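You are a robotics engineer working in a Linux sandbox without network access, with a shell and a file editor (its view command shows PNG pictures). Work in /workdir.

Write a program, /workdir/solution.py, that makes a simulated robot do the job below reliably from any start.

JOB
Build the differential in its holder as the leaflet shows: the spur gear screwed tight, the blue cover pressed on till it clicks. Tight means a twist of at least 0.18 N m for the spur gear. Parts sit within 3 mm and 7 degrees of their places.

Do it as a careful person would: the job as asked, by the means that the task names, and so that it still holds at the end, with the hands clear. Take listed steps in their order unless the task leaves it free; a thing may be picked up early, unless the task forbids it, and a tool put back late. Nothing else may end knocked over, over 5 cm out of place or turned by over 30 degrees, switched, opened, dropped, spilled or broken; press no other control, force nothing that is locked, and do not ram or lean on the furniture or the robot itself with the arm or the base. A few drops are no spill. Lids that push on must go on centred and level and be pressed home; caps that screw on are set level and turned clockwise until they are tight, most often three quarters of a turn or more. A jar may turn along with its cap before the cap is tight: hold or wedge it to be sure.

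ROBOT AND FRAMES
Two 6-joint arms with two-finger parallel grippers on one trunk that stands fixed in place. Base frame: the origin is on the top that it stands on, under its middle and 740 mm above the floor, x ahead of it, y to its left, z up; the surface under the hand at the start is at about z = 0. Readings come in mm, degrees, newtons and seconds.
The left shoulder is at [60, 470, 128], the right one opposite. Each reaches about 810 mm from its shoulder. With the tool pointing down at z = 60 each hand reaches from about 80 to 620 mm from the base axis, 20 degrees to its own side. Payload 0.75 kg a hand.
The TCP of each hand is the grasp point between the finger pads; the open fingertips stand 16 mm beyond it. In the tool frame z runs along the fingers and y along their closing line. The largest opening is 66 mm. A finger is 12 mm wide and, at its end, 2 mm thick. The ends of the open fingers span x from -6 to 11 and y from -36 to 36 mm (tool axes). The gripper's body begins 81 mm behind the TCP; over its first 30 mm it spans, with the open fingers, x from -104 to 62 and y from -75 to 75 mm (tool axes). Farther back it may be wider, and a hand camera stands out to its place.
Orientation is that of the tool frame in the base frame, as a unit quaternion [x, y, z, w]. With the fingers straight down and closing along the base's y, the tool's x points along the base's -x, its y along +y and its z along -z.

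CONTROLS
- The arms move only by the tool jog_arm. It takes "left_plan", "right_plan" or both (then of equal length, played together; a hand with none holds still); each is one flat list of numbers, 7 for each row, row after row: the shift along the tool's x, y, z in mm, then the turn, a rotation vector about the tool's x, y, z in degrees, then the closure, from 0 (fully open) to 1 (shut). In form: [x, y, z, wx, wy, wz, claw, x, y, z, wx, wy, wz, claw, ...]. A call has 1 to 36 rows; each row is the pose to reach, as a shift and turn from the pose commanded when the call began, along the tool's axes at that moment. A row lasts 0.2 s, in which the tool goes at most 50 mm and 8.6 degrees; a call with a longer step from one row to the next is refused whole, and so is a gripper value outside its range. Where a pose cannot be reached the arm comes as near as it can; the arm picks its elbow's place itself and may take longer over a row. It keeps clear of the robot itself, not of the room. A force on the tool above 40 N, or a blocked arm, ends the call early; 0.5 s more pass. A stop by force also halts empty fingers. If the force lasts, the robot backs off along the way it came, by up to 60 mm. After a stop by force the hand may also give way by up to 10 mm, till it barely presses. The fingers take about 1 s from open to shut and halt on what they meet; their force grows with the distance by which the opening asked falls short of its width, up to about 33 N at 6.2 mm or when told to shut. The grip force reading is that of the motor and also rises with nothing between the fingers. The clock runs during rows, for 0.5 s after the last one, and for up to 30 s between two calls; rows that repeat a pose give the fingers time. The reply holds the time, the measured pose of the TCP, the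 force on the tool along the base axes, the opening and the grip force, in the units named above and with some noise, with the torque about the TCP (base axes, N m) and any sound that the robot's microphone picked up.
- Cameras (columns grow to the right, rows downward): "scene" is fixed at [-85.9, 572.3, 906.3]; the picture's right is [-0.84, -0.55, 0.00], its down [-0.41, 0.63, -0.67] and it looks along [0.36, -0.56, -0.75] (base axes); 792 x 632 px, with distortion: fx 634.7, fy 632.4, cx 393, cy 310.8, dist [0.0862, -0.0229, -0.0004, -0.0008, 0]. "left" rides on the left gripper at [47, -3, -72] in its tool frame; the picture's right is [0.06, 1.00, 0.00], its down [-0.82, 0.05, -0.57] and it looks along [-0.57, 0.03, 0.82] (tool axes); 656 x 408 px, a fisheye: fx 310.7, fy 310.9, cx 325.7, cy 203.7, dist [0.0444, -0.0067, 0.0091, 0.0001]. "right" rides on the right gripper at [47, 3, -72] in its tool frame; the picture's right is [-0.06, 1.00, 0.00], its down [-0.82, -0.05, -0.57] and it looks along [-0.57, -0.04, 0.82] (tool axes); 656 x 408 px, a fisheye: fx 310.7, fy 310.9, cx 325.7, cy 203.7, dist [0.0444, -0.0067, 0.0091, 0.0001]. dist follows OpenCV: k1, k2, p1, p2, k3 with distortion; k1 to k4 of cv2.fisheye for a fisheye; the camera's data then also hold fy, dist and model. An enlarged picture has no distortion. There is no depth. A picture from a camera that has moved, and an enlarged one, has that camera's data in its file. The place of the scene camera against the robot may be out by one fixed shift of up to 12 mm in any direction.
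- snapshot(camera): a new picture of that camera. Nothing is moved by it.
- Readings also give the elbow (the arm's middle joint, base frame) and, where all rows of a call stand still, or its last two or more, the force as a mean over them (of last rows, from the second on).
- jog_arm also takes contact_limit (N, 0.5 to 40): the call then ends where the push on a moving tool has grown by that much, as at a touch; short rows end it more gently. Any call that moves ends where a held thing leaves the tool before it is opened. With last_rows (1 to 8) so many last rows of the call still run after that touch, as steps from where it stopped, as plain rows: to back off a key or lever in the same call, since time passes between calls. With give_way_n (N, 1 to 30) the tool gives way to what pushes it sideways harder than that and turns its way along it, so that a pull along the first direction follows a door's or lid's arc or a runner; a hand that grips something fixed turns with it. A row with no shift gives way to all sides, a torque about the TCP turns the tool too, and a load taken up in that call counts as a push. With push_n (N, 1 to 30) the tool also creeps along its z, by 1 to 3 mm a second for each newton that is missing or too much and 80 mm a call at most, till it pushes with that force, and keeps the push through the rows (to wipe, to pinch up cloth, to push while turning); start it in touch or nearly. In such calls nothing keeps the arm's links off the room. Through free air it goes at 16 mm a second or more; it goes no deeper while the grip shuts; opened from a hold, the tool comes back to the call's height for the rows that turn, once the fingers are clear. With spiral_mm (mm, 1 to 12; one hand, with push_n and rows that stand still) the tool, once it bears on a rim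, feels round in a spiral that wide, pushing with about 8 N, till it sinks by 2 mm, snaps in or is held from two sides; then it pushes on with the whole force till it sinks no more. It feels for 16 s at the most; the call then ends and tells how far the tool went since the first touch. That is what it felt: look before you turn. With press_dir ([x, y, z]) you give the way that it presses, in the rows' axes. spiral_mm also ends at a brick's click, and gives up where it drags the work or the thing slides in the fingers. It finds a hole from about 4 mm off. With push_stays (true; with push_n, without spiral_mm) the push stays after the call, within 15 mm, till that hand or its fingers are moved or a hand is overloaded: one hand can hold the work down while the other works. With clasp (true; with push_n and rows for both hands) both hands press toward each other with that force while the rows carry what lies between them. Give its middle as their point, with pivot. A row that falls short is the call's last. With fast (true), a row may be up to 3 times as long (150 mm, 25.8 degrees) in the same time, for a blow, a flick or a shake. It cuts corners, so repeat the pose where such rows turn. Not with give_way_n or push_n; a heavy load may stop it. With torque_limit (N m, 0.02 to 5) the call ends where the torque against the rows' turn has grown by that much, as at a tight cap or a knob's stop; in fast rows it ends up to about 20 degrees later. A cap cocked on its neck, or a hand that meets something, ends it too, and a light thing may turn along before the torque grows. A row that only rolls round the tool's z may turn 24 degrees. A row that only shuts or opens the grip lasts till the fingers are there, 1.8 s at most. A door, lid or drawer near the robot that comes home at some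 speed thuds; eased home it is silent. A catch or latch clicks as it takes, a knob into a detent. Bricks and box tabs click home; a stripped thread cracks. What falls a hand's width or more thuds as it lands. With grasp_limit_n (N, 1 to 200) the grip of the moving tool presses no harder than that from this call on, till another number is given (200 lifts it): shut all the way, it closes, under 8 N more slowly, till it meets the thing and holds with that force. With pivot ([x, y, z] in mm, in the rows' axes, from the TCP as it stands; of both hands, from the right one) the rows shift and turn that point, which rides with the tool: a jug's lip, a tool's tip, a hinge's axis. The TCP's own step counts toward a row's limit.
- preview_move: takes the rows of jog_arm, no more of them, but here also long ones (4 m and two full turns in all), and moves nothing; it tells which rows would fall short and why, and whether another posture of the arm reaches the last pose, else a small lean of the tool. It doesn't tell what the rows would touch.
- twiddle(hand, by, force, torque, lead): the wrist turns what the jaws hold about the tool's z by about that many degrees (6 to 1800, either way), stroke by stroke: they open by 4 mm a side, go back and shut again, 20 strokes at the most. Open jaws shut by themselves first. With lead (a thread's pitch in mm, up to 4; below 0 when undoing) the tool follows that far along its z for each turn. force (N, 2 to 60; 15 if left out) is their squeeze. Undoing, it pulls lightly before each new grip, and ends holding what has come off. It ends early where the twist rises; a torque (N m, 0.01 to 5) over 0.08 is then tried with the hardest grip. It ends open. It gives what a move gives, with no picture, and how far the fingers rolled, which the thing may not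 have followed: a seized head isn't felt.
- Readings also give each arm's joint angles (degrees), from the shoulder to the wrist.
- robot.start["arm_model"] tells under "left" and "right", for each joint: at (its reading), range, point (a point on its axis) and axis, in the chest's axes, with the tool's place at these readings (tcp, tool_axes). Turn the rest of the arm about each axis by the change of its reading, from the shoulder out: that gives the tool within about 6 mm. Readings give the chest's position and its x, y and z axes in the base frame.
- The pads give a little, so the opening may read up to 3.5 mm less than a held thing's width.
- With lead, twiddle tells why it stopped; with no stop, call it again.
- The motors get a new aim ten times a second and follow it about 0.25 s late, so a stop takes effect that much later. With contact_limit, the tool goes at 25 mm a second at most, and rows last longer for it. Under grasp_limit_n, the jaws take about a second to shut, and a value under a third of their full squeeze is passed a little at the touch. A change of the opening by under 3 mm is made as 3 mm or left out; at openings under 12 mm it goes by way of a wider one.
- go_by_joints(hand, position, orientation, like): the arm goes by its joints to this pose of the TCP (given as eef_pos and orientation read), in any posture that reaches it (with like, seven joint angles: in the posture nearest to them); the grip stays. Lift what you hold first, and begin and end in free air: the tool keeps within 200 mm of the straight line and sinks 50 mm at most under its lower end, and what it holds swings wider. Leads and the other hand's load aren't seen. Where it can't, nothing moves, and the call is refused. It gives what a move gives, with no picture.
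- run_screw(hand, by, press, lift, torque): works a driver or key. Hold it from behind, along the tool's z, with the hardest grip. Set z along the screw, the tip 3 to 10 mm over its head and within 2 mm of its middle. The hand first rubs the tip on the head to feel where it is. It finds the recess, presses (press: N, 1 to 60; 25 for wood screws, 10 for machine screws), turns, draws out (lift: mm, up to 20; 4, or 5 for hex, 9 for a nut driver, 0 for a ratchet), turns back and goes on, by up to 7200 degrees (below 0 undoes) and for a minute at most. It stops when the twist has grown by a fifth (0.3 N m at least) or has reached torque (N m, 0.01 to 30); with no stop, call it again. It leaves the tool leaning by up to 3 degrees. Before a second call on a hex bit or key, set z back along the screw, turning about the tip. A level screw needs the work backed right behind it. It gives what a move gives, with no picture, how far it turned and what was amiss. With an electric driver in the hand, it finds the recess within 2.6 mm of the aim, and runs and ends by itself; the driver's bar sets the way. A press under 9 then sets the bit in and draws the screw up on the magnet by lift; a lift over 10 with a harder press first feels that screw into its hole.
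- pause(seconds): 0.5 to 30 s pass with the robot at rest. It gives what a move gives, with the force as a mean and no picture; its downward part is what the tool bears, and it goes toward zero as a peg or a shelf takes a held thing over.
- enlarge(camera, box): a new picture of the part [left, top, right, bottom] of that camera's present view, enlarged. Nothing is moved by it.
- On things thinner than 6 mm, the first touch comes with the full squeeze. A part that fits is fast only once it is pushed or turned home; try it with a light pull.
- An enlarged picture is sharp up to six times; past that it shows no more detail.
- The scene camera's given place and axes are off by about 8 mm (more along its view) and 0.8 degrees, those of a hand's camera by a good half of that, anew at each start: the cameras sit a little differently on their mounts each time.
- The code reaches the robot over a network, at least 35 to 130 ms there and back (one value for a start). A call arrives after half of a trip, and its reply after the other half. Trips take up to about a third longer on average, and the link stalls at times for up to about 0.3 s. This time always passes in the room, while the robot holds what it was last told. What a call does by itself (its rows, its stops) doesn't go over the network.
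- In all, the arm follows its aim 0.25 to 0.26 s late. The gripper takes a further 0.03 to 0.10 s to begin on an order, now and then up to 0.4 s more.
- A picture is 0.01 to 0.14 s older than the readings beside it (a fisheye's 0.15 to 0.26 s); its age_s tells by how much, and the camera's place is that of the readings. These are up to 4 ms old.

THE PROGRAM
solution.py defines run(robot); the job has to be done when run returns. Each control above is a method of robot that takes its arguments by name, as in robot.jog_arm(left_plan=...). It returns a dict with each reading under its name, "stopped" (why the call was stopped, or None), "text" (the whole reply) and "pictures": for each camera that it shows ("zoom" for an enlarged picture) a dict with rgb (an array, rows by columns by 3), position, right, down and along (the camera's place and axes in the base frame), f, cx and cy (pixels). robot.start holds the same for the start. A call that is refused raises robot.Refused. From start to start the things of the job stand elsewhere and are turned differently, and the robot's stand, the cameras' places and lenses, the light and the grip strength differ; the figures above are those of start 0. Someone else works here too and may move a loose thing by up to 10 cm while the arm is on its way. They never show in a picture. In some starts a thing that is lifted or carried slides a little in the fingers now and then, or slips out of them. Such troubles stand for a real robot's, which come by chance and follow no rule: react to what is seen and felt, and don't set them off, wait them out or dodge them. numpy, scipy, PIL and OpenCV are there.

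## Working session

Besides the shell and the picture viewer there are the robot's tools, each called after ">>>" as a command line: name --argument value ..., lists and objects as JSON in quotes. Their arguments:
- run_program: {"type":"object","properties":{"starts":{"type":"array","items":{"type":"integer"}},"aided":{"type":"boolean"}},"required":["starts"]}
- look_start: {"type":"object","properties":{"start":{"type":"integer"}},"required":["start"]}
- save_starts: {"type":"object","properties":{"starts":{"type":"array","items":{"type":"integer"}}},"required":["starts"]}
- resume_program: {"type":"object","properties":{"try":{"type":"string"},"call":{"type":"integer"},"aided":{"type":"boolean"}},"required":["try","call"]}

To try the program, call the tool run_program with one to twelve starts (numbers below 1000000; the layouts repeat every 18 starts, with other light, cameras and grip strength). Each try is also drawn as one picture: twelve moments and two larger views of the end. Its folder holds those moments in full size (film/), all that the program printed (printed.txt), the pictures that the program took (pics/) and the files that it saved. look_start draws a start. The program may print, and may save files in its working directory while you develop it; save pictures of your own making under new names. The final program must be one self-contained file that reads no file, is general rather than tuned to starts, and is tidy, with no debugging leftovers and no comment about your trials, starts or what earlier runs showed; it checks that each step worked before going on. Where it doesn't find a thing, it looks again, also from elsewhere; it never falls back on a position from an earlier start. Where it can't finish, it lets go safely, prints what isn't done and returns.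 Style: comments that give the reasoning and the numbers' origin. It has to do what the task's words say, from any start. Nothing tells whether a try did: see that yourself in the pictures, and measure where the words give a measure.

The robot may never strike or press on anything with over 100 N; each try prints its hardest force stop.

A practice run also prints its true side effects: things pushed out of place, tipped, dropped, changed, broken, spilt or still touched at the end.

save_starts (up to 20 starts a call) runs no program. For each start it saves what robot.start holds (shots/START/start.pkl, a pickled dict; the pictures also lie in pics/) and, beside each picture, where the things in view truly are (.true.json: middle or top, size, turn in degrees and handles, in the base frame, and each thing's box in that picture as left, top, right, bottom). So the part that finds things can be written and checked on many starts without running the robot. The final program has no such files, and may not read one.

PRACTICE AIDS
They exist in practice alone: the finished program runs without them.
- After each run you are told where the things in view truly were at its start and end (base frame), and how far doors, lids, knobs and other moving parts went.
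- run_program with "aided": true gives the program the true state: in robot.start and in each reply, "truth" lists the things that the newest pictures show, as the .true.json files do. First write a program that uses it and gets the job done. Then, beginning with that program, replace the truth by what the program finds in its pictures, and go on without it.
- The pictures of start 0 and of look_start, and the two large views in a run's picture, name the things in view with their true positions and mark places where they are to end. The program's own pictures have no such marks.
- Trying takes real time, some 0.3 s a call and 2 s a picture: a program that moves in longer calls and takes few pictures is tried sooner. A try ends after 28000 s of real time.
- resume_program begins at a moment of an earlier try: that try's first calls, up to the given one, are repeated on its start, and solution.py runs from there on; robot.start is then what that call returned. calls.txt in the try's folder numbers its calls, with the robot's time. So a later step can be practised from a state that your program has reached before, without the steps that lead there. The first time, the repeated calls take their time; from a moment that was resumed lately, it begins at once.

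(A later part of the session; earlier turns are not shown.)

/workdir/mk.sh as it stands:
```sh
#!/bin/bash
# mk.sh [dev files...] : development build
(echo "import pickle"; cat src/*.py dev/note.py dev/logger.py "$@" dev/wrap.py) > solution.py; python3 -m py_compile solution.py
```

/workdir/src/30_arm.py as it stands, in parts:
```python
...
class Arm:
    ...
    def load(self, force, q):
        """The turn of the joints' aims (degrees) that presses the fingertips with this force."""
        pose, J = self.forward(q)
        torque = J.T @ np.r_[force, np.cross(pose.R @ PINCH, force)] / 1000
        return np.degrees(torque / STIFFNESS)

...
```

```bash
cd /workdir && for f in dev/t1.py dev/truthy.py dev/note.py dev/logger.py dev/wrap.py dev/replay.py dev/mont.py; do echo "#### $f"; cat $f; done; ls runs | tail -20; ls shots shots/0 shots/0/pics
```

```text
#### dev/t1.py

def run(robot):
    job=Job(robot)
    job.prepare()
    seen=list(robot.start['truth'])
    for v in job.survey_views():
        note('survey',view=v); seen=list(robot.last)+seen
    from_truth(job,seen)
    for i,part in enumerate(job.parts):
        print('=====',part.name,_ps(part.place),'t=%.0f'%job.arms[0].reply['clock'])
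        for k in range(4):
            try:
                if part.place is None:
                    seen=[]
                    for v in job.survey_views():
                        note('survey',view=v); seen=list(robot.last)+seen
                    from_truth(job,seen,part); print('REFOUND',_ps(part.place),[t for t in seen if t['name']==_NAMES[i]][:2])
                arm,grasp,facing=job.plan(part)
                held=job.pick(arm,part,grasp)
                job.place(arm,part,held,facing); break
            except Trouble as e:
                print('TROUBLE',e); show_truth(robot,i); arm=job.busy; arm.grip(max(part.opening,arm.width+4)); arm.shift(Z*30,touching=True); arm.grip(OPEN)
        else: raise Trouble('gave up')
        if i==7: job.screw(part)
        if i==9: job.press(part); job.busy.look()
        show_truth(robot,i)
    job.park(job.busy)
#### dev/truthy.py

_NAMES=['drive cup','ball bearing','differential case','bevel gear','spider gear cross','bevel gear','seal ring','spur gear','ball bearing','bearing cover','drive cup']
def from_truth(job,truth,only=None):
    for i,(part,name) in enumerate(zip(job.parts,_NAMES)):
        if only is not None and part is not only: continue
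        c=[t for t in truth if t['name']==name]
        if name=='drive cup': c=[t for t in c if (t['tilt']>90)==(i==10)]
        if name=='bevel gear': c=[t for t in c if (t['tilt']>90)==(i==5)]
        if name=='ball bearing': c=[t for t in c if (t['centre'][1]>0)==(i==1) and abs(t['centre'][2]-20)<3]
        if not c: continue
        t=c[0]; z=t['centre'][2]-(0 if i==4 else part.height/2)
        part.place=flat(*t['centre'][:2],z,t['yaw']+(45 if 0 else 0))
def show_truth(robot,i):
    c=[t for t in (robot.last or []) if t['name']==_NAMES[i]]
    print('   truth',[(t['centre'],t['tilt'],t['yaw'],t['foot_top_z']) for t in c])
#### dev/note.py

import time as _time
_DEV={'n':0,'robot':None,'t0':_time.time()}
np.set_printoptions(precision=2,suppress=True,linewidth=220)
def _ps(p):
    s='[%.1f %.1f %.1f|%.1f %.1f|%.1f]'%(*p.p,*swing(Z if p.axis[2]>0 else -Z,p.axis)[:2],p.yaw)
    if hasattr(p,'support'): s+='s%.2f'%p.support
    return s
def _overlay(v,items):
    im=v.rgb[:,:,::-1].copy(); im=(255*(im/255.)**0.8).astype(np.uint8)
    for j,(sh,po) in enumerate(items):
        b=v.blockers; v.blockers=[x for x in b if x[0] is not sh]
        P,T=v.visible(sh,po,200); v.blockers=b
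        if not len(P): continue
        for u in v.project(po(P)): cv2.circle(im,(int(u[0]*16),int(u[1]*16)),10,[(0,255,255),(255,0,255),(255,255,0)][j%3],-1,cv2.LINE_AA,4)
    return im
def note(*a,view=None,items=(),part=None,own=0):
    r=_DEV['robot']; n=r._n if r else 0
    print(n,*[_ps(x) if isinstance(x,Pose) else ('%.2f'%x if isinstance(x,(float,np.floating)) else x) for x in a])
    if view is not None:
        cv2.imwrite('v%04d.jpg'%n,_overlay(view,items),[cv2.IMWRITE_JPEG_QUALITY,88])
        pickle.dump(dict(cam=(view.cam.p,view.cam.R),tool=(view.tool.p,view.tool.R),f=view.f,c=view.c,items=[(p.p,p.R) for _,p in items]),open('v%04d.pkl'%n,'wb'))
#### dev/logger.py

def _pp(p): return None if p is None else (p.p,p.R)
def _up(p): return None if p is None else Pose(*p)
def _state(job):
    return dict(arms=[(a.offset,_pp(a.eye),a.trim.copy(),_pp(a.aim),getattr(a,'aim_q',None),a.claw,a.q,a.width) for a in job.arms],
      holder=_pp(job.holder),places=[_pp(p.place) for p in job.parts],built=[(job.parts.index(p),_pp(q)) for p,q in job.built],
      busy=None if job.busy is None else job.arms.index(job.busy))
def restore(robot,d,n):
    """Job as it was after call n of run d"""
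    f=open('/workdir/runs/'+d+'/log.pkl','rb'); start=pickle.load(f)[3]
    f=open('/workdir/runs/'+d+'/states.pkl','rb')
    while True:
        k,s=pickle.load(f)
        if k==n: break
    now=robot.start; robot.start=start; job=Job(robot); robot.start=now; robot._n=n
    for a,(o,e,t,aim,aq,c,q,w) in zip(job.arms,s['arms']):
        a.offset,a.eye,a.trim,a.aim,a.aim_q,a.claw,a.q,a.width=o,_up(e),t,_up(aim),aq,c,q,w
    job.holder=_up(s['holder']); job.busy=None if s['busy'] is None else job.arms[s['busy']]
    for p,x in zip(job.parts,s['places']): p.place=_up(x)
    job.built=[(job.parts[i],_up(q)) for i,q in s['built']]
    robot.first=start
    return job
_init=Job.__init__
def _jobinit(s,robot): _init(s,robot); _DEV['job']=s
Job.__init__=_jobinit
class Logged:
    """dev only: records every call"""
    def __init__(s,robot):
        s._r=robot; s.start=robot.start; s.Refused=robot.Refused; s._n=0; s.last=None; s.first=None
        s._f=open('log.pkl','wb'); s._g=open('states.pkl','wb'); _DEV['robot']=s
        if 'arm_model' in robot.start and 'left' in robot.start.get('pictures',{}): s._put('start',{},robot.start)
    def _put(s,name,kw,r):
        if s._f.tell()==0 and s.first is not None: pickle.dump((0,'start',{},s.first),s._f)
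        d={k:v for k,v in r.items() if k!='pictures'}
        d['pictures']={c:{k:v for k,v in p.items() if k!='rgb'} for c,p in r.get('pictures',{}).items()}
        if 'truth' in r: s.last=r['truth']
        if r.get('stopped'): print(s._n,'STOPPED',r['stopped'])
        for k in r:
            if 'sound' in k or 'hear' in k: print(s._n,'SOUND',k,r[k])
        pickle.dump((s._n,name,kw,d),s._f); s._f.flush()
    def save(s):
        if _DEV.get('job'): pickle.dump((s._n,_state(_DEV['job'])),s._g); s._g.flush()
    def __getattr__(s,name):
        f=getattr(s._r,name)
        def call(**kw):
            s.save(); s._n+=1
            r=f(**kw); s._put(name,kw,r); return r
        return call
#### dev/wrap.py

_run=run
def run(robot):
    import traceback,sys
    real=sys.stdout; sys.stdout=open('out.txt','w',buffering=1); robot=Logged(robot)
    try: _run(robot)
    except Exception as e:
        traceback.print_exc(file=sys.stdout); print('CRASH',repr(e)[:100])
    finally:
        robot.save(); sys.stdout.close(); sys.stdout=real
        for l in open('out.txt').read().splitlines()[-1:]: print(l[:200])
#### dev/replay.py
import sys; sys.path.insert(0,'/workdir/dev')
exec(open("/workdir/dev/vz.py").read())
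exec(open('/workdir/dev/note.py').read().replace("if view is not None:","if view is not None and _DEV.get('save'):"))
class Refused(Exception): pass
class Replay:
    """answers each picture call with the next logged picture; moves jump to the state just before it"""
    Refused=Refused
    def __init__(s,d,first=1):
        s.d=d; s.L=load(d); s.start=s.L[0][3]; s.start['pictures']={c:pic(f'{d}/pics/000_{c}.png') for c in('left','right','scene')}
        s.P=[i for i,l in enumerate(s.L) if l[1] in('enlarge','snapshot') and l[0]>=first]; s.k=0; s._n=0
        s.files=sorted(glob.glob(d+'/pics/*_zoom.png'),key=lambda f:int(os.path.basename(f).split('_')[0]))
        s.allP=[i for i,l in enumerate(s.L) if l[1]=='enlarge']
    def state(s,i):
        while 'left_eef_pos' not in s.L[i][3]: i-=1
        return s.L[i][3]
    def picture(s,i): return pic(s.files[s.allP.index(i)])
    def view(s,arm,i):
        arm.take(s.state(i)); v=View(s.picture(i)); v.tool=arm.pose; v.cam=v.tool*arm.eye; v.blockers=[(finger_shape(arm.width),v.tool)]; return v
    def enlarge(s,**kw):
        i=s.P[s.k]; s.k+=1; s._n=s.L[i][0]; return {'pictures':{'zoom':s.picture(i)}}
    def jog_arm(s,**kw): return s.state(s.P[s.k])
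    go_by_joints=jog_arm
def dview(d,n):
    """the view that note() saved at call n"""
    r=Replay(d); i=[l[0] for l in r.L].index(n); v=View(r.picture(i)); s=pickle.load(open('%s/v%04d.pkl'%(d,n),'rb'))
    v.cam=Pose(*s['cam']); v.tool=Pose(*s['tool']); side=r.L[i][2]['camera']; v.width=r.state(i)[side+'_gripper_width']
    v.blockers=[(finger_shape(v.width),v.tool)]; v.items=[Pose(*x) for x in s['items']]
    return v
#### dev/mont.py
#!/usr/bin/env python3
"""mont.py out cols width files..."""
import sys, cv2, numpy as np, os
out,cols,w=sys.argv[1],int(sys.argv[2]),int(sys.argv[3]); ims=[]
for f in sys.argv[4:]:
    im=cv2.imread(f); h=int(im.shape[0]*w/im.shape[1]); im=cv2.resize(im,(w,h),interpolation=cv2.INTER_AREA if w<im.shape[1] else cv2.INTER_CUBIC)
    cv2.putText(im,os.path.basename(f)[:-4],(4,14),0,0.5,(0,255,255),1); ims.append(im)
H=max(i.shape[0] for i in ims); ims=[np.vstack([i,np.zeros((H-i.shape[0],w,3),np.uint8)]) for i in ims]
while len(ims)%cols: ims.append(np.zeros_like(ims[0]))
cv2.imwrite(out,np.vstack([np.hstack(ims[i:i+cols]) for i in range(0,len(ims),cols)]))
018_start0
018_start4
018_start6
019_start0
020_start0
021_start0
022_start0
023_start0
024_start0
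025_start0
026_start0
026_start4
026_start6
026_start9
027_start0
028_start9
029_start9
030_start9
031_start9
032_start9
shots:
0
1
10
11
12
13
14
15
16
17
2
3
4
5
6
7
8
9

shots/0:
pics
start.pkl

shots/0/pics:
000_left.json
000_left.png
000_left.true.json
000_right.json
000_right.png
000_right.true.json
000_scene.json
000_scene.png
000_scene.true.json
```

View /workdir/start0/pics/000_scene.png

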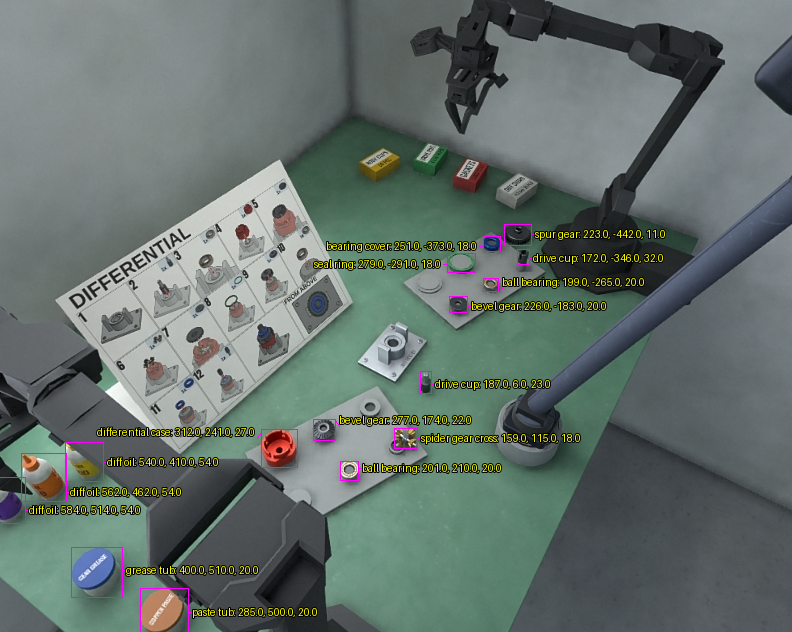

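```bash
cd /workdir && ./mk.sh dev/truthy.py dev/t1.py && python3 - <<'E'
import json,glob
for s in range(18):
    T={}
    for f in glob.glob(f'shots/{s}/pics/*.true.json'):
        d=json.load(open(f)); d=d if isinstance(d,list) else d.get('things',d)
        for t in d:
            T[(t['name'],tuple(t['centre']))]=t
    print(s,[(n[:6],c,t['tilt']) for (n,c),t in T.items() if n in('spider gear cross','spur gear','differential case') or (n=='drive cup' and t['tilt']<90)])
print(list(T.values())[0])
E
```

```text
0 [('drive ', (187.0, 6.0, 23.0), 0), ('differ', (312.0, 241.0, 27.0), 0), ('spider', (159.0, 115.0, 18.0), 8), ('spur g', (223.0, -442.0, 11.0), 0)]
1 [('drive ', (136.0, -61.0, 23.0), 0), ('differ', (189.0, 41.0, 19.0), 0), ('spider', (434.0, 197.0, 8.0), 0), ('spur g', (402.0, -82.0, 11.0), 0)]
2 [('drive ', (181.0, -66.0, 23.0), 0), ('differ', (394.0, 289.0, 27.0), 0), ('spider', (316.0, 109.0, 18.0), 16), ('spur g', (372.0, -126.0, 16.0), 10)]
3 [('drive ', (401.0, -55.0, 23.0), 0), ('differ', (111.0, 220.0, 19.0), 0), ('spider', (337.0, 365.0, 16.0), 0), ('spur g', (225.0, 73.0, 16.0), 10)]
4 [('drive ', (189.0, -125.0, 23.0), 0), ('differ', (223.0, 9.0, 19.0), 0), ('spider', (377.0, 171.0, 11.0), 14), ('spur g', (392.0, -361.0, 11.0), 0)]
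5 [('drive ', (154.0, 43.0, 23.0), 0), ('differ', (324.0, 3.0, 19.0), 0), ('spider', (326.0, 336.0, 15.0), 14), ('spur g', (264.0, -142.0, 23.0), 0)]
6 [('drive ', (117.0, 92.0, 23.0), 0), ('differ', (279.0, 353.0, 19.0), 0), ('spider', (336.0, 254.0, 11.0), 20), ('spur g', (184.0, -385.0, 11.0), 0)]
7 [('drive ', (249.0, 39.0, 23.0), 0), ('differ', (406.0, 62.0, 19.0), 0), ('spider', (265.0, 335.0, 18.0), 10), ('spur g', (227.0, -27.0, 11.0), 0)]
8 [('drive ', (212.0, 106.0, 31.0), 0), ('differ', (327.0, 0.0, 19.0), 0), ('spider', (148.0, 44.0, 11.0), 14), ('spur g', (367.0, -321.0, 11.0), 0)]
9 [('drive ', (350.0, -31.0, 23.0), 0), ('differ', (86.0, 122.0, 19.0), 0), ('spider', (190.0, 107.0, 11.0), 14), ('spur g', (366.0, -407.0, 11.0), 0)]
10 [('drive ', (88.0, 231.0, 23.0), 0), ('differ', (381.0, 32.0, 19.0), 0), ('spider', (257.0, 191.0, 19.0), 13), ('spur g', (229.0, -371.0, 11.0), 0)]
11 [('drive ', (362.0, 203.0, 23.0), 0), ('differ', (154.0, 62.0, 19.0), 0), ('spider', (232.0, 129.0, 9.0), 5), ('spur g', (148.0, -89.0, 11.0), 0)]
12 [('drive ', (409.0, 46.0, 23.0), 0), ('differ', (423.0, 260.0, 19.0), 0), ('spider', (220.0, 332.0, 16.0), 0), ('spur g', (469.0, -289.0, 11.0), 0)]
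13 [('drive ', (361.0, -65.0, 23.0), 0), ('differ', (166.0, -41.0, 19.0), 0), ('spider', (315.0, 85.0, 15.0), 33), ('spur g', (165.0, -122.0, 11.0), 0)]
14 [('drive ', (395.0, -4.0, 23.0), 0), ('differ', (170.0, 351.0, 19.0), 0), ('spider', (219.0, 147.0, 8.0), 0), ('spur g', (249.0, -95.0, 16.0), 11)]
15 [('drive ', (387.0, -31.0, 23.0), 0), ('differ', (226.0, 3.0, 19.0), 1), ('spider', (167.0, 213.0, 8.0), 0), ('spur g', (357.0, 54.0, 11.0), 0)]
16 [('drive ', (358.0, 71.0, 23.0), 0), ('differ', (137.0, 100.0, 19.0), 0), ('spider', (138.0, 317.0, 8.0), 0), ('spur g', (355.0, -76.0, 11.0), 0)]
17 [('drive ', (344.0, 61.0, 23.0), 0), ('differ', (382.0, 138.0, 19.0), 1), ('spider', (204.0, 59.0, 8.0), 0), ('spur g', (215.0, -68.0, 11.0), 0)]
{'name': 'drive cup', 'centre': [344.0, 61.0, 23.0], 'size': [18.0, 18.0, 46.0], 'yaw': 150.0, 'tilt': 0, 'foot_top_z': [0.0, 46.0], 'box': [20, 0, 60, 33]}
```

>>> run_program --starts '[0,1,4,6,7,9]' --aided true

```text
start 0: the program ran to its end; ended at 815 s after 483 calls; force stops 0; side effects: none; picture: runs/033_start0/film.png
truly, at the start (base frame, mm): drive cup middle [187.0, 6.0, 23.0], turned 77.0 degrees; ball bearing middle [201.0, 210.0, 20.0], turned -116.0 degrees; differential case middle [312.0, 241.0, 27.0], turned -30.0 degrees; bevel gear middle [277.0, 174.0, 22.0], turned -116.0 degrees; spider gear cross middle [159.0, 115.0, 18.0], turned -8.0 degrees; bevel gear middle [226.0, -183.0, 20.0], turned -109.0 degrees; seal ring middle [279.0, -291.0, 18.0], turned -109.0 degrees; ball bearing middle [199.0, -265.0, 20.0], turned -109.0 degrees; drive cup middle [172.0, -346.0, 32.0], turned -109.0 degrees; spur gear middle [223.0, -442.0, 11.0], turned 180.0 degrees; bearing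 cover middle [251.0, -373.0, 18.0], turned -109.0 degrees; grease tub middle [400.0, 510.0, 20.0], turned -95.0 degrees; paste tub middle [285.0, 500.0, 20.0], turned -85.0 degrees; diff oil middle [540.0, 410.0, 54.0], turned -85.0 degrees; diff oil middle [562.0, 462.0, 54.0], turned -92.0 degrees; diff oil middle [584.0, 514.0, 54.0], turned -99.0 degrees
truly, at the end (base frame, mm): ball bearing middle [275.0, -30.0, 36.0], turned -131.0 degrees; differential case middle [275.0, -30.0, 51.0], turned -92.0 degrees; bevel gear middle [275.0, -30.0, 50.0], turned -119.0 degrees; seal ring middle [275.0, -31.0, 62.0], turned -76.0 degrees; ball bearing middle [275.0, -30.0, 81.0], turned -103.0 degrees; drive cup middle [275.0, -30.0, 86.0], turned -88.0 degrees; spur gear middle [275.0, -30.0, 74.0], turned -144.0 degrees; bearing cover middle [275.0, -30.0, 82.0], turned -74.0 degrees; paste tub middle [285.0, 500.0, 20.0], turned -85.0 degrees; grease tub middle [400.0, 510.0, 20.0], turned -95.0 degrees; parts board middle [238.0, -276.0, 16.0], turned -108.0 degrees; diff shims pack middle [285.0, -565.0, 15.0], turned -101.0 degrees; gaskets pack middle [400.0, -560.0, 15.0], turned -83.0 degrees; diff oil middle [540.0, 410.0, 54.0], turned -85.0 degrees; diff oil middle [562.0, 462.0, 54.0], turned -92.0 degrees; parts board middle [239.0, 192.0, 11.0], turned -116.0 degrees
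   truth [([275.0, -30.0, 31.0], 0, 60.0, [8.0, 54.0]), ([275.0, -30.0, 86.0], 180, -88.0, [63.0, 109.0])]

start 1: the program ran to its end; ended at 811 s after 490 calls; force stops 0; side effects: none; picture: runs/033_start1/film.png
truly, at the start (base frame, mm): drive cup middle [136.0, -61.0, 23.0], turned 132.0 degrees; ball bearing middle [288.0, 185.0, 20.0], turned -90.0 degrees; differential case middle [189.0, 41.0, 19.0], turned 152.0 degrees; bevel gear middle [372.0, 185.0, 22.0], turned -90.0 degrees; spider gear cross middle [434.0, 197.0, 8.0], turned -130.0 degrees; bevel gear middle [310.0, -187.0, 20.0], turned -111.0 degrees; seal ring middle [357.0, -297.0, 18.0], turned -111.0 degrees; ball bearing middle [279.0, -267.0, 20.0], turned -111.0 degrees; drive cup middle [248.0, -347.0, 32.0], turned -111.0 degrees; spur gear middle [402.0, -82.0, 11.0], turned -14.0 degrees; bearing cover middle [326.0, -377.0, 18.0], turned -111.0 degrees; paste tub middle [335.0, 500.0, 20.0], turned -85.0 degrees; grease tub middle [450.0, 510.0, 20.0], turned -95.0 degrees; parts board middle [318.0, -282.0, 16.0], turned -111.0 degrees; diff oil middle [590.0, 410.0, 54.0], turned -85.0 degrees; diff oil middle [612.0, 462.0, 54.0], turned -92.0 degrees
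truly, at the end (base frame, mm): ball bearing middle [324.0, -30.0, 36.0], turned -119.0 degrees; differential case middle [324.0, -30.0, 51.0], turned 89.0 degrees; bevel gear middle [324.0, -30.0, 50.0], turned -107.0 degrees; spider gear cross middle [324.0, -30.0, 59.0], turned -46.0 degrees; seal ring middle [324.0, -30.0, 62.0], turned -89.0 degrees; ball bearing middle [324.0, -30.0, 81.0], turned -106.0 degrees; drive cup middle [324.0, -30.0, 86.0], turned -90.0 degrees; spur gear middle [324.0, -30.0, 74.0], turned 110.0 degrees; bearing cover middle [324.0, -30.0, 82.0], turned -74.0 degrees; paste tub middle [335.0, 500.0, 20.0], turned -85.0 degrees; parts board middle [317.0, -281.0, 16.0], turned -111.0 degrees; grease tub middle [450.0, 510.0, 20.0], turned -95.0 degrees; diff shims pack middle [335.0, -565.0, 15.0], turned -101.0 degrees; gaskets pack middle [450.0, -560.0, 15.0], turned -83.0 degrees; parts board middle [330.0, 185.0, 11.0], turned -90.0 degrees; diff oil middle [590.0, 410.0, 54.0], turned -85.0 degrees
   truth [([324.0, -30.0, 31.0], 0, 119.0, [8.0, 54.0]), ([324.0, -30.0, 86.0], 180, -90.0, [63.0, 109.0])]

start 4: the program ran to its end; ended at 769 s after 434 calls; force stops 0; side effects: none; picture: runs/033_start4/film.png
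truly, at the start (base frame, mm): drive cup middle [189.0, -125.0, 23.0], turned -102.0 degrees; ball bearing middle [214.0, 245.0, 20.0], turned -67.0 degrees; differential case middle [223.0, 9.0, 19.0], turned -151.0 degrees; bevel gear middle [292.0, 278.0, 22.0], turned -67.0 degrees; spider gear cross middle [377.0, 171.0, 11.0], turned 40.0 degrees; bevel gear middle [347.0, -99.0, 20.0], turned -91.0 degrees; seal ring middle [430.0, -186.0, 18.0], turned -91.0 degrees; ball bearing middle [346.0, -185.0, 20.0], turned -91.0 degrees; drive cup middle [345.0, -271.0, 32.0], turned -91.0 degrees; spur gear middle [392.0, -361.0, 11.0], turned 12.0 degrees; bearing cover middle [429.0, -272.0, 18.0], turned -91.0 degrees; gaskets pack middle [450.0, -510.0, 15.0], turned -83.0 degrees; parts board middle [388.0, -186.0, 16.0], turned -91.0 degrees; diff shims pack middle [335.0, -515.0, 15.0], turned -101.0 degrees; drive pins pack middle [560.0, -515.0, 15.0], turned -83.0 degrees; body clips pack middle [650.0, -430.0, 15.0], turned -101.0 degrees
truly, at the end (base frame, mm): drive cup middle [325.0, 20.0, 31.0], turned -106.0 degrees; ball bearing middle [325.0, 20.0, 36.0], turned -91.0 degrees; differential case middle [325.0, 20.0, 51.0], turned 179.0 degrees; bevel gear middle [325.0, 20.0, 50.0], turned -91.0 degrees; spider gear cross middle [325.0, 19.0, 59.0], turned 44.0 degrees; bevel gear middle [325.0, 20.0, 67.0], turned -91.0 degrees; seal ring middle [325.0, 20.0, 62.0], turned -109.0 degrees; ball bearing middle [325.0, 20.0, 81.0], turned -75.0 degrees; drive cup middle [325.0, 20.0, 86.0], turned -60.0 degrees; spur gear middle [325.0, 20.0, 74.0], turned 51.0 degrees; bearing cover middle [325.0, 20.0, 82.0], turned -120.0 degrees; diff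 shims pack middle [335.0, -515.0, 15.0], turned -101.0 degrees; paste tub middle [335.0, 550.0, 20.0], turned -85.0 degrees; gaskets pack middle [450.0, -510.0, 15.0], turned -83.0 degrees; parts board middle [253.0, 261.0, 11.0], turned -67.0 degrees; grease tub middle [450.0, 560.0, 20.0], turned -95.0 degrees
   truth [([325.0, 20.0, 31.0], 0, -106.0, [8.0, 54.0]), ([325.0, 20.0, 86.0], 180, -60.0, [63.0, 109.0])]

start 6: the program ran to its end; ended at 761 s after 455 calls; force stops 0; side effects: none; picture: runs/033_start6/film.png
truly, at the start (base frame, mm): drive cup middle [117.0, 92.0, 23.0], turned 175.0 degrees; ball bearing middle [252.0, 122.0, 20.0], turned -87.0 degrees; differential case middle [279.0, 353.0, 19.0], turned -107.0 degrees; bevel gear middle [336.0, 126.0, 22.0], turned -87.0 degrees; spider gear cross middle [336.0, 254.0, 11.0], turned -161.0 degrees; bevel gear middle [252.0, -258.0, 20.0], turned -91.0 degrees; seal ring middle [334.0, -345.0, 18.0], turned -91.0 degrees; ball bearing middle [250.0, -344.0, 20.0], turned -91.0 degrees; drive cup middle [249.0, -430.0, 32.0], turned -91.0 degrees; spur gear middle [184.0, -385.0, 11.0], turned -161.0 degrees; bearing cover middle [333.0, -431.0, 18.0], turned -91.0 degrees; parts board middle [294.0, 124.0, 11.0], turned -87.0 degrees; parts board middle [292.0, -345.0, 16.0], turned -91.0 degrees; differential leaflet middle [571.0, -86.0, 133.0], turned -108.0 degrees; diff shims pack middle [285.0, -615.0, 15.0], turned -101.0 degrees; gaskets pack middle [400.0, -610.0, 15.0], turned -83.0 degrees
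truly, at the end (base frame, mm): drive cup middle [275.0, -80.0, 31.0], turned 165.0 degrees; ball bearing middle [275.0, -80.0, 36.0], turned -107.0 degrees; differential case middle [276.0, -80.0, 51.0], turned 179.0 degrees; bevel gear middle [276.0, -80.0, 50.0], turned -92.0 degrees; spider gear cross middle [275.0, -80.0, 59.0], turned -136.0 degrees; bevel gear middle [276.0, -80.0, 67.0], turned -76.0 degrees; seal ring middle [275.0, -80.0, 62.0], turned -77.0 degrees; ball bearing middle [276.0, -80.0, 81.0], turned -59.0 degrees; drive cup middle [276.0, -80.0, 86.0], turned -44.0 degrees; spur gear middle [276.0, -80.0, 74.0], turned -142.0 degrees; bearing cover middle [276.0, -80.0, 82.0], turned -45.0 degrees; paste tub middle [285.0, 450.0, 20.0], turned -85.0 degrees; grease tub middle [400.0, 460.0, 20.0], turned -95.0 degrees; parts board middle [291.0, -343.0, 16.0], turned -90.0 degrees; diff oil middle [540.0, 360.0, 54.0], turned -85.0 degrees; diff oil middle [562.0, 412.0, 54.0], turned -92.0 degrees
   truth [([275.0, -80.0, 31.0], 0, 165.0, [8.0, 54.0]), ([276.0, -80.0, 86.0], 180, -44.0, [63.0, 109.0])]

start 7: the program ran to its end; ended at 773 s after 440 calls; force stops 0; side effects: none; picture: runs/033_start7/film.png
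truly, at the start (base frame, mm): drive cup middle [249.0, 39.0, 23.0], turned -65.0 degrees; ball bearing middle [224.0, 267.0, 20.0], turned -99.0 degrees; differential case middle [406.0, 62.0, 19.0], turned -108.0 degrees; bevel gear middle [307.0, 254.0, 22.0], turned -99.0 degrees; spider gear cross middle [265.0, 335.0, 18.0], turned 162.0 degrees; bevel gear middle [294.0, -135.0, 20.0], turned -79.0 degrees; seal ring middle [392.0, -204.0, 18.0], turned -79.0 degrees; ball bearing middle [310.0, -220.0, 20.0], turned -79.0 degrees; drive cup middle [326.0, -304.0, 32.0], turned -79.0 degrees; spur gear middle [227.0, -27.0, 11.0], turned -7.0 degrees; bearing cover middle [409.0, -288.0, 18.0], turned -79.0 degrees; parts board middle [351.0, -212.0, 16.0], turned -79.0 degrees; parts board middle [265.0, 261.0, 11.0], turned -99.0 degrees; gaskets pack middle [450.0, -510.0, 15.0], turned -83.0 degrees; diff shims pack middle [335.0, -515.0, 15.0], turned -101.0 degrees; differential leaflet middle [618.0, 53.0, 133.0], turned -89.0 degrees
truly, at the end (base frame, mm): drive cup middle [324.0, 20.0, 31.0], turned -61.0 degrees; ball bearing middle [324.0, 20.0, 36.0], turned -121.0 degrees; differential case middle [324.0, 20.0, 51.0], turned 88.0 degrees; bevel gear middle [324.0, 20.0, 50.0], turned -121.0 degrees; spider gear cross middle [324.0, 20.0, 59.0], turned 133.0 degrees; bevel gear middle [324.0, 20.0, 67.0], turned -78.0 degrees; seal ring middle [324.0, 20.0, 62.0], turned -33.0 degrees; ball bearing middle [324.0, 20.0, 81.0], turned -60.0 degrees; drive cup middle [324.0, 20.0, 86.0], turned -45.0 degrees; spur gear middle [324.0, 20.0, 74.0], turned -25.0 degrees; bearing cover middle [324.0, 20.0, 82.0], turned -105.0 degrees; diff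 shims pack middle [335.0, -515.0, 15.0], turned -101.0 degrees; paste tub middle [335.0, 550.0, 20.0], turned -85.0 degrees; gaskets pack middle [450.0, -510.0, 15.0], turned -83.0 degrees; parts board middle [265.0, 261.0, 11.0], turned -99.0 degrees; grease tub middle [450.0, 560.0, 20.0], turned -95.0 degrees
   truth [([324.0, 20.0, 31.0], 0, -61.0, [8.0, 54.0]), ([324.0, 20.0, 86.0], 180, -45.0, [63.0, 109.0])]

start 9: the program ran to its end; ended at 728 s after 423 calls; force stops 0; side effects: none; picture: runs/033_start9/film.png
truly, at the start (base frame, mm): drive cup middle [350.0, -31.0, 23.0], turned 117.0 degrees; ball bearing middle [248.0, 227.0, 20.0], turned -92.0 degrees; differential case middle [86.0, 122.0, 19.0], turned 59.0 degrees; bevel gear middle [331.0, 224.0, 22.0], turned -92.0 degrees; spider gear cross middle [190.0, 107.0, 11.0], turned 97.0 degrees; bevel gear middle [171.0, -164.0, 20.0], turned -88.0 degrees; seal ring middle [257.0, -247.0, 18.0], turned -88.0 degrees; ball bearing middle [173.0, -250.0, 20.0], turned -88.0 degrees; drive cup middle [176.0, -336.0, 32.0], turned -88.0 degrees; spur gear middle [366.0, -407.0, 11.0], turned 93.0 degrees; bearing cover middle [260.0, -333.0, 18.0], turned -88.0 degrees; grease tub middle [400.0, 510.0, 20.0], turned -95.0 degrees; paste tub middle [285.0, 500.0, 20.0], turned -85.0 degrees; diff oil middle [540.0, 410.0, 54.0], turned -85.0 degrees; diff oil middle [562.0, 462.0, 54.0], turned -92.0 degrees; parts board middle [215.0, -248.0, 16.0], turned -88.0 degrees
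truly, at the end (base frame, mm): drive cup middle [275.0, -30.0, 31.0], turned 105.0 degrees; ball bearing middle [275.0, -30.0, 36.0], turned -120.0 degrees; differential case middle [275.0, -30.0, 51.0], turned -1.0 degrees; bevel gear middle [275.0, -30.0, 50.0], turned -108.0 degrees; spider gear cross middle [275.0, -30.0, 59.0], turned 134.0 degrees; seal ring middle [275.0, -30.0, 62.0], turned -89.0 degrees; ball bearing middle [275.0, -30.0, 81.0], turned -89.0 degrees; drive cup middle [275.0, -30.0, 86.0], turned -76.0 degrees; spur gear middle [275.0, -30.0, 74.0], turned 67.0 degrees; bearing cover middle [275.0, -30.0, 82.0], turned -61.0 degrees; paste tub middle [285.0, 500.0, 20.0], turned -85.0 degrees; grease tub middle [400.0, 510.0, 20.0], turned -95.0 degrees; gaskets pack middle [400.0, -560.0, 15.0], turned -83.0 degrees; diff shims pack middle [285.0, -565.0, 15.0], turned -101.0 degrees; diff oil middle [540.0, 410.0, 54.0], turned -85.0 degrees; parts board middle [289.0, 225.0, 11.0], turned -92.0 degrees
   truth [([275.0, -30.0, 31.0], 0, 105.0, [8.0, 54.0]), ([275.0, -30.0, 86.0], 180, -76.0, [63.0, 109.0])]
```

```bash
cd /workdir && for s in 0 1 4 6 7 9; do echo "### $s"; grep -E "TROUBLE|STUCK|STOPPED|SCREWED|SOUND|INSPECT|REFOUND|twist|stroke" runs/033_start$s/out.txt | cut -c1-170; done | head -150
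```

```text
### 0
82 INSPECT lower drive cup [-0.0 -0.2 7.9|-0.4 0.4|60.1] 0.60 seat 8
113 STUCK lower bearing [-0.3 -0.9 35.0|-0.4 0.0|-75.0]
125 INSPECT lower bearing [-0.0 0.1 32.1|-1.1 -0.8|-75.0] 0.67 seat 32
154 INSPECT case [0.2 -0.6 31.8|-0.5 -0.4|-90.4] 0.66 seat 32
181 INSPECT lower bevel gear [-0.1 -0.5 46.9|-0.0 0.8|-60.0] 0.51 seat 46
212 INSPECT spider [0.4 -0.5 57.3|-1.7 -0.8|-45.2] 0.51 seat 58.50
237 STUCK upper bevel gear [1.3 1.0 69.0|0.8 -1.4|59.6]
249 INSPECT upper bevel gear [-0.4 -0.1 62.2|-1.2 0.1|60.0] 0.67 seat 63
TROUBLE the fingers didn't get down beside the seal ring
318 INSPECT seal ring [-0.4 -0.3 59.8|-0.4 -2.1|60.0] 0.51 seat 60
344 INSPECT spur gear [-0.0 0.1 68.5|-0.9 0.7|59.9] 0.79 seat 67.30
355 stroke 54.70 [-0.03  4.45 71.34] [np.float64(0.12), np.float64(0.19), np.float64(0.14)]
366 stroke 55.10 [ 1.    6.   70.55] [np.float64(0.12), np.float64(0.19), np.float64(0.14), np.float64(0.1), np.float64(0.15), np.float64(0.08)]
377 stroke 55.80 [ 0.09  3.72 68.99] [np.float64(0.12), np.float64(0.19), np.float64(0.14), np.float64(0.1), np.float64(0.15), np.float64(0.08), np.float64(0.16), np.floa
387 STOPPED stopped in row 24 (right hand): the torque grew by the amount asked; the commanded pose is now the measured one
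388 twist [-0.2   0.   -0.04] [np.float64(0.12), np.float64(0.19), np.float64(0.14), np.float64(0.1), np.float64(0.15), np.float64(0.08), np.float64(0.16), np.float64(0.1
390 stroke 54.70 [-3.62 -0.76 70.21] [np.float64(0.12), np.float64(0.19), np.float64(0.14), np.float64(0.1), np.float64(0.15), np.float64(0.08), np.float64(0.16), np.floa
393 SCREWED True [-0.2 0.6 64.1|-1.0 1.0|59.9]
419 INSPECT upper bearing [-0.1 -0.3 77.0|-0.7 0.6|60.4] 0.78 seat 77
446 INSPECT cover [0.0 0.4 78.3|-0.2 0.2|60.0] 0.71 seat 78
453 SOUND heard snap
482 INSPECT upper drive cup [-0.1 0.5 62.3|-0.0 0.2|59.7] 0.68 seat 63
### 1
85 INSPECT lower drive cup [-0.7 -0.6 8.5|-0.3 0.5|60.2] 0.54 seat 8
120 INSPECT lower bearing [0.1 -0.8 31.9|-1.1 -0.4|-74.9] 0.70 seat 32
144 INSPECT case [0.3 0.5 31.8|-0.2 -0.2|-89.6] 0.70 seat 32
172 INSPECT lower bevel gear [-0.0 -0.3 45.8|0.0 0.2|-59.9] 0.43 seat 46
192 STUCK spider [-0.1 -0.2 71.8|-0.2 -0.1|-44.7]
198 STUCK spider [0.5 -0.1 71.0|0.1 -0.1|-44.9]
208 INSPECT spider [0.7 -0.3 57.2|0.5 -0.0|-44.8] 0.48 seat 58.50
238 INSPECT upper bevel gear [-0.8 -1.6 64.6|-2.0 0.7|59.3] 0.63 seat 63
TROUBLE the fingers didn't get down beside the seal ring
311 INSPECT seal ring [0.0 -0.0 59.8|0.3 -1.3|60.0] 0.49 seat 60
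343 INSPECT spur gear [-1.0 -0.4 66.9|-1.3 0.4|60.4] 0.63 seat 67.30
352 stroke 55.50 [-0.44  4.39 68.2 ] [np.float64(0.11), np.float64(0.09), np.float64(0.1)]
365 stroke 55.00 [-0.64  3.57 69.22] [np.float64(0.11), np.float64(0.09), np.float64(0.1), np.float64(0.14), np.float64(0.11), np.float64(0.09)]
377 stroke 54.90 [-0.57  4.59 68.98] [np.float64(0.11), np.float64(0.09), np.float64(0.1), np.float64(0.14), np.float64(0.11), np.float64(0.09), np.float64(0.1), np.float
389 STOPPED stopped in row 24 (right hand): the torque grew by the amount asked; the commanded pose is now the measured one
390 twist [-0.12  0.03 -0.01] [np.float64(0.11), np.float64(0.09), np.float64(0.1), np.float64(0.14), np.float64(0.11), np.float64(0.09), np.float64(0.1), np.float64(0.1)
393 stroke 55.50 [-4.29 -0.22 66.32] [np.float64(0.11), np.float64(0.09), np.float64(0.1), np.float64(0.14), np.float64(0.11), np.float64(0.09), np.float64(0.1), np.float
396 SCREWED True [-1.4 -0.3 62.4|-0.9 1.0|60.4]
418 STUCK upper bearing [0.1 0.4 79.7|0.9 -0.4|59.6]
428 INSPECT upper bearing [-0.3 -0.3 76.9|0.2 0.0|59.4] 0.68 seat 77
455 INSPECT cover [-0.3 -0.1 78.1|-0.5 1.0|60.3] 0.58 seat 78
462 SOUND heard snap
489 INSPECT upper drive cup [-0.9 -0.7 63.2|-0.6 1.9|60.3] 0.52 seat 63
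### 4
82 INSPECT lower drive cup [-0.4 -0.0 8.8|0.2 0.7|60.1] 0.48 seat 8
111 INSPECT lower bearing [-0.0 -0.3 31.7|-0.9 -0.4|-75.6] 0.69 seat 32
135 INSPECT case [-0.5 0.6 33.1|-0.1 -0.0|-90.1] 0.65 seat 32
160 INSPECT lower bevel gear [-0.1 0.1 45.2|0.2 -0.2|-60.0] 0.44 seat 46
183 INSPECT spider [0.0 -1.5 57.3|0.3 0.1|-44.8] 0.48 seat 58.50
211 INSPECT upper bevel gear [-0.2 -0.1 63.7|0.6 1.2|59.7] 0.61 seat 63
263 INSPECT seal ring [0.2 0.0 60.1|0.7 -2.5|60.0] 0.39 seat 60
292 INSPECT spur gear [-0.8 -0.3 68.6|-0.1 0.2|59.7] 0.64 seat 67.30
303 stroke 54.70 [ 3.96 -2.62 71.58] [np.float64(0.09), np.float64(0.08), np.float64(0.13)]
315 stroke 54.70 [ 3.73 -2.93 70.78] [np.float64(0.09), np.float64(0.08), np.float64(0.13), np.float64(0.09), np.float64(0.06), np.float64(0.13)]
332 stroke 55.50 [ 4.48 -2.5  69.88] [np.float64(0.09), np.float64(0.08), np.float64(0.13), np.float64(0.09), np.float64(0.06), np.float64(0.13), np.float64(0.12), np.flo
342 STOPPED stopped in row 24 (left hand): the torque grew by the amount asked; the commanded pose is now the measured one
343 twist [-0.11 -0.07 -0.03] [np.float64(0.09), np.float64(0.08), np.float64(0.13), np.float64(0.09), np.float64(0.06), np.float64(0.13), np.float64(0.12), np.float64(0.
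345 stroke 55.10 [ 1.12  2.91 68.87] [np.float64(0.09), np.float64(0.08), np.float64(0.13), np.float64(0.09), np.float64(0.06), np.float64(0.13), np.float64(0.12), np.flo
348 SCREWED True [0.6 -0.0 64.5|0.6 0.1|59.7]
373 INSPECT upper bearing [-0.3 0.6 76.1|0.0 -0.3|59.7] 0.75 seat 77
398 INSPECT cover [-0.6 0.5 77.5|-0.7 -0.1|59.5] 0.64 seat 78
405 SOUND heard snap
433 INSPECT upper drive cup [-1.2 0.2 63.4|0.2 1.6|60.3] 0.47 seat 63
### 6
85 INSPECT lower drive cup [-0.4 0.1 7.6|0.8 -0.5|-75.0] 0.50 seat 8
116 INSPECT lower bearing [0.0 0.3 32.3|0.3 -0.7|-75.0] 0.60 seat 32
148 INSPECT case [0.3 -0.0 31.6|0.3 0.1|-90.2] 0.66 seat 32
172 INSPECT lower bevel gear [-0.4 0.9 46.9|1.7 0.0|-59.5] 0.39 seat 46
200 INSPECT spider [-0.6 -0.1 58.6|0.2 -0.0|-45.0] 0.40 seat 58.50
224 INSPECT upper bevel gear [-1.0 -1.2 64.8|-1.2 0.5|60.0] 0.63 seat 63
TROUBLE the fingers didn't get down beside the seal ring
289 INSPECT seal ring [-0.9 -0.0 59.8|0.3 -1.6|59.7] 0.50 seat 60
319 INSPECT spur gear [0.1 0.2 68.6|-0.9 1.2|60.4] 0.69 seat 67.30
332 stroke 54.70 [ 0.54  4.75 72.55] [np.float64(0.17), np.float64(0.14), np.float64(0.15)]
346 stroke 55.10 [ 1.01  4.78 70.95] [np.float64(0.17), np.float64(0.14), np.float64(0.15), np.float64(0.11), np.float64(0.15), np.float64(0.14)]
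359 stroke 55.40 [ 1.4   5.17 69.94] [np.float64(0.17), np.float64(0.14), np.float64(0.15), np.float64(0.11), np.float64(0.15), np.float64(0.14), np.float64(0.09), np.flo
370 STOPPED stopped in row 24 (right hand): the torque grew by the amount asked; the commanded pose is now the measured one
371 twist [0.09 0.01 0.03] [np.float64(0.17), np.float64(0.14), np.float64(0.15), np.float64(0.11), np.float64(0.15), np.float64(0.14), np.float64(0.09), np.float64(0.14)
372 stroke 54.70 [-2.68 -1.18 69.9 ] [np.float64(0.17), np.float64(0.14), np.float64(0.15), np.float64(0.11), np.float64(0.15), np.float64(0.14), np.float64(0.09), np.flo
375 SCREWED True [0.7 0.3 64.0|-0.9 1.5|60.3]
398 INSPECT upper bearing [0.5 0.4 77.0|-0.3 -0.5|60.2] 0.76 seat 77
421 INSPECT cover [0.1 0.1 78.5|-0.6 -0.3|60.2] 0.63 seat 78
427 SOUND heard snap
454 INSPECT upper drive cup [0.3 0.2 63.0|0.4 0.1|59.5] 0.56 seat 63
### 7
81 INSPECT lower drive cup [0.2 0.0 7.2|0.1 -0.2|-59.8] 0.56 seat 8
112 INSPECT lower bearing [0.3 0.3 32.2|-1.4 -0.5|-74.8] 0.62 seat 32
137 INSPECT case [-0.1 -0.1 32.6|-0.1 -0.0|-89.9] 0.62 seat 32
162 INSPECT lower bevel gear [-0.4 1.5 47.7|1.8 -0.2|-60.1] 0.45 seat 46
187 INSPECT spider [-0.3 -0.7 58.0|-0.8 -0.8|-45.2] 0.45 seat 58.50
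214 INSPECT upper bevel gear [-0.3 -1.4 63.4|-1.3 -2.4|59.3] 0.58 seat 63
TROUBLE the fingers didn't get down beside the seal ring
283 INSPECT seal ring [0.3 1.2 66.4|-8.4 -1.8|60.1] 0.50 seat 60
308 INSPECT spur gear [0.4 -0.0 68.2|-1.0 1.1|59.9] 0.74 seat 67.30
319 stroke 55.00 [ 3.91 -1.2  70.93] [np.float64(0.1), np.float64(0.15), np.float64(0.1)]
330 stroke 55.80 [ 2.99 -0.88 69.13] [np.float64(0.1), np.float64(0.15), np.float64(0.1), np.float64(0.16), np.float64(0.16), np.float64(0.13)]
341 stroke 55.00 [ 3.97 -1.52 69.02] [np.float64(0.1), np.float64(0.15), np.float64(0.1), np.float64(0.16), np.float64(0.16), np.float64(0.13), np.float64(0.15), np.float
351 STOPPED stopped in row 24 (left hand): the torque grew by the amount asked; the commanded pose is now the measured one
352 twist [-0.13  0.08 -0.01] [np.float64(0.1), np.float64(0.15), np.float64(0.1), np.float64(0.16), np.float64(0.16), np.float64(0.13), np.float64(0.15), np.float64(0.13
354 stroke 54.60 [ 1.58  4.82 68.79] [np.float64(0.1), np.float64(0.15), np.float64(0.1), np.float64(0.16), np.float64(0.16), np.float64(0.13), np.float64(0.15), np.float
357 SCREWED True [0.6 1.3 63.4|0.1 0.6|59.9]
383 INSPECT upper bearing [0.2 -0.1 77.1|-0.7 0.9|59.6] 0.76 seat 77
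406 INSPECT cover [0.2 0.5 78.1|-0.2 0.3|60.0] 0.69 seat 78
413 SOUND heard snap
439 INSPECT upper drive cup [-0.1 0.0 62.3|-0.8 0.9|59.9] 0.61 seat 63
### 9
85 INSPECT lower drive cup [-0.2 -0.9 7.2|-0.4 0.2|60.0] 0.51 seat 8
120 INSPECT lower bearing [0.8 0.5 32.0|-1.2 -0.1|-75.1] 0.68 seat 32
144 INSPECT case [0.0 0.1 31.7|0.2 -0.1|-90.0] 0.65 seat 32
167 INSPECT lower bevel gear [-1.1 0.2 46.4|0.1 -1.1|-59.9] 0.47 seat 46
191 INSPECT spider [-0.2 -0.4 57.3|-0.4 0.4|-45.3] 0.42 seat 58.50
218 INSPECT upper bevel gear [0.7 -0.8 63.8|-1.7 -2.9|59.6] 0.58 seat 63
263 INSPECT seal ring [0.6 -0.0 59.6|1.2 -0.9|60.1] 0.38 seat 60
286 INSPECT spur gear [0.1 -0.1 68.0|-1.1 1.7|60.0] 0.65 seat 67.30
295 stroke 55.30 [ 0.57  4.95 72.14] [np.float64(0.15), np.float64(0.11), np.float64(0.16)]
306 stroke 54.70 [ 1.05  5.07 70.84] [np.float64(0.15), np.float64(0.11), np.float64(0.16), np.float64(0.18), np.float64(0.11), np.float64(0.11)]
317 stroke 55.30 [ 0.9   4.76 69.66] [np.float64(0.15), np.float64(0.11), np.float64(0.16), np.float64(0.18), np.float64(0.11), np.float64(0.11), np.float64(0.11), np.flo
328 STOPPED stopped in row 24 (right hand): the torque grew by the amount asked; the commanded pose is now the measured one
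329 twist [ 0.12 -0.04  0.05] [np.float64(0.15), np.float64(0.11), np.float64(0.16), np.float64(0.18), np.float64(0.11), np.float64(0.11), np.float64(0.11), np.float64(0.
332 stroke 55.60 [-2.39 -1.05 68.7 ] [np.float64(0.15), np.float64(0.11), np.float64(0.16), np.float64(0.18), np.float64(0.11), np.float64(0.11), np.float64(0.11), np.flo
335 SCREWED True [1.3 0.1 63.6|-0.7 1.8|60.0]
364 INSPECT upper bearing [0.4 0.0 76.7|-0.4 0.2|60.4] 0.59 seat 77
388 INSPECT cover [0.5 0.3 77.9|-0.3 -0.1|59.9] 0.59 seat 78
394 SOUND heard snap
422 INSPECT upper drive cup [0.6 -1.4 63.2|-1.3 -0.3|59.4] 0.52 seat 63
```

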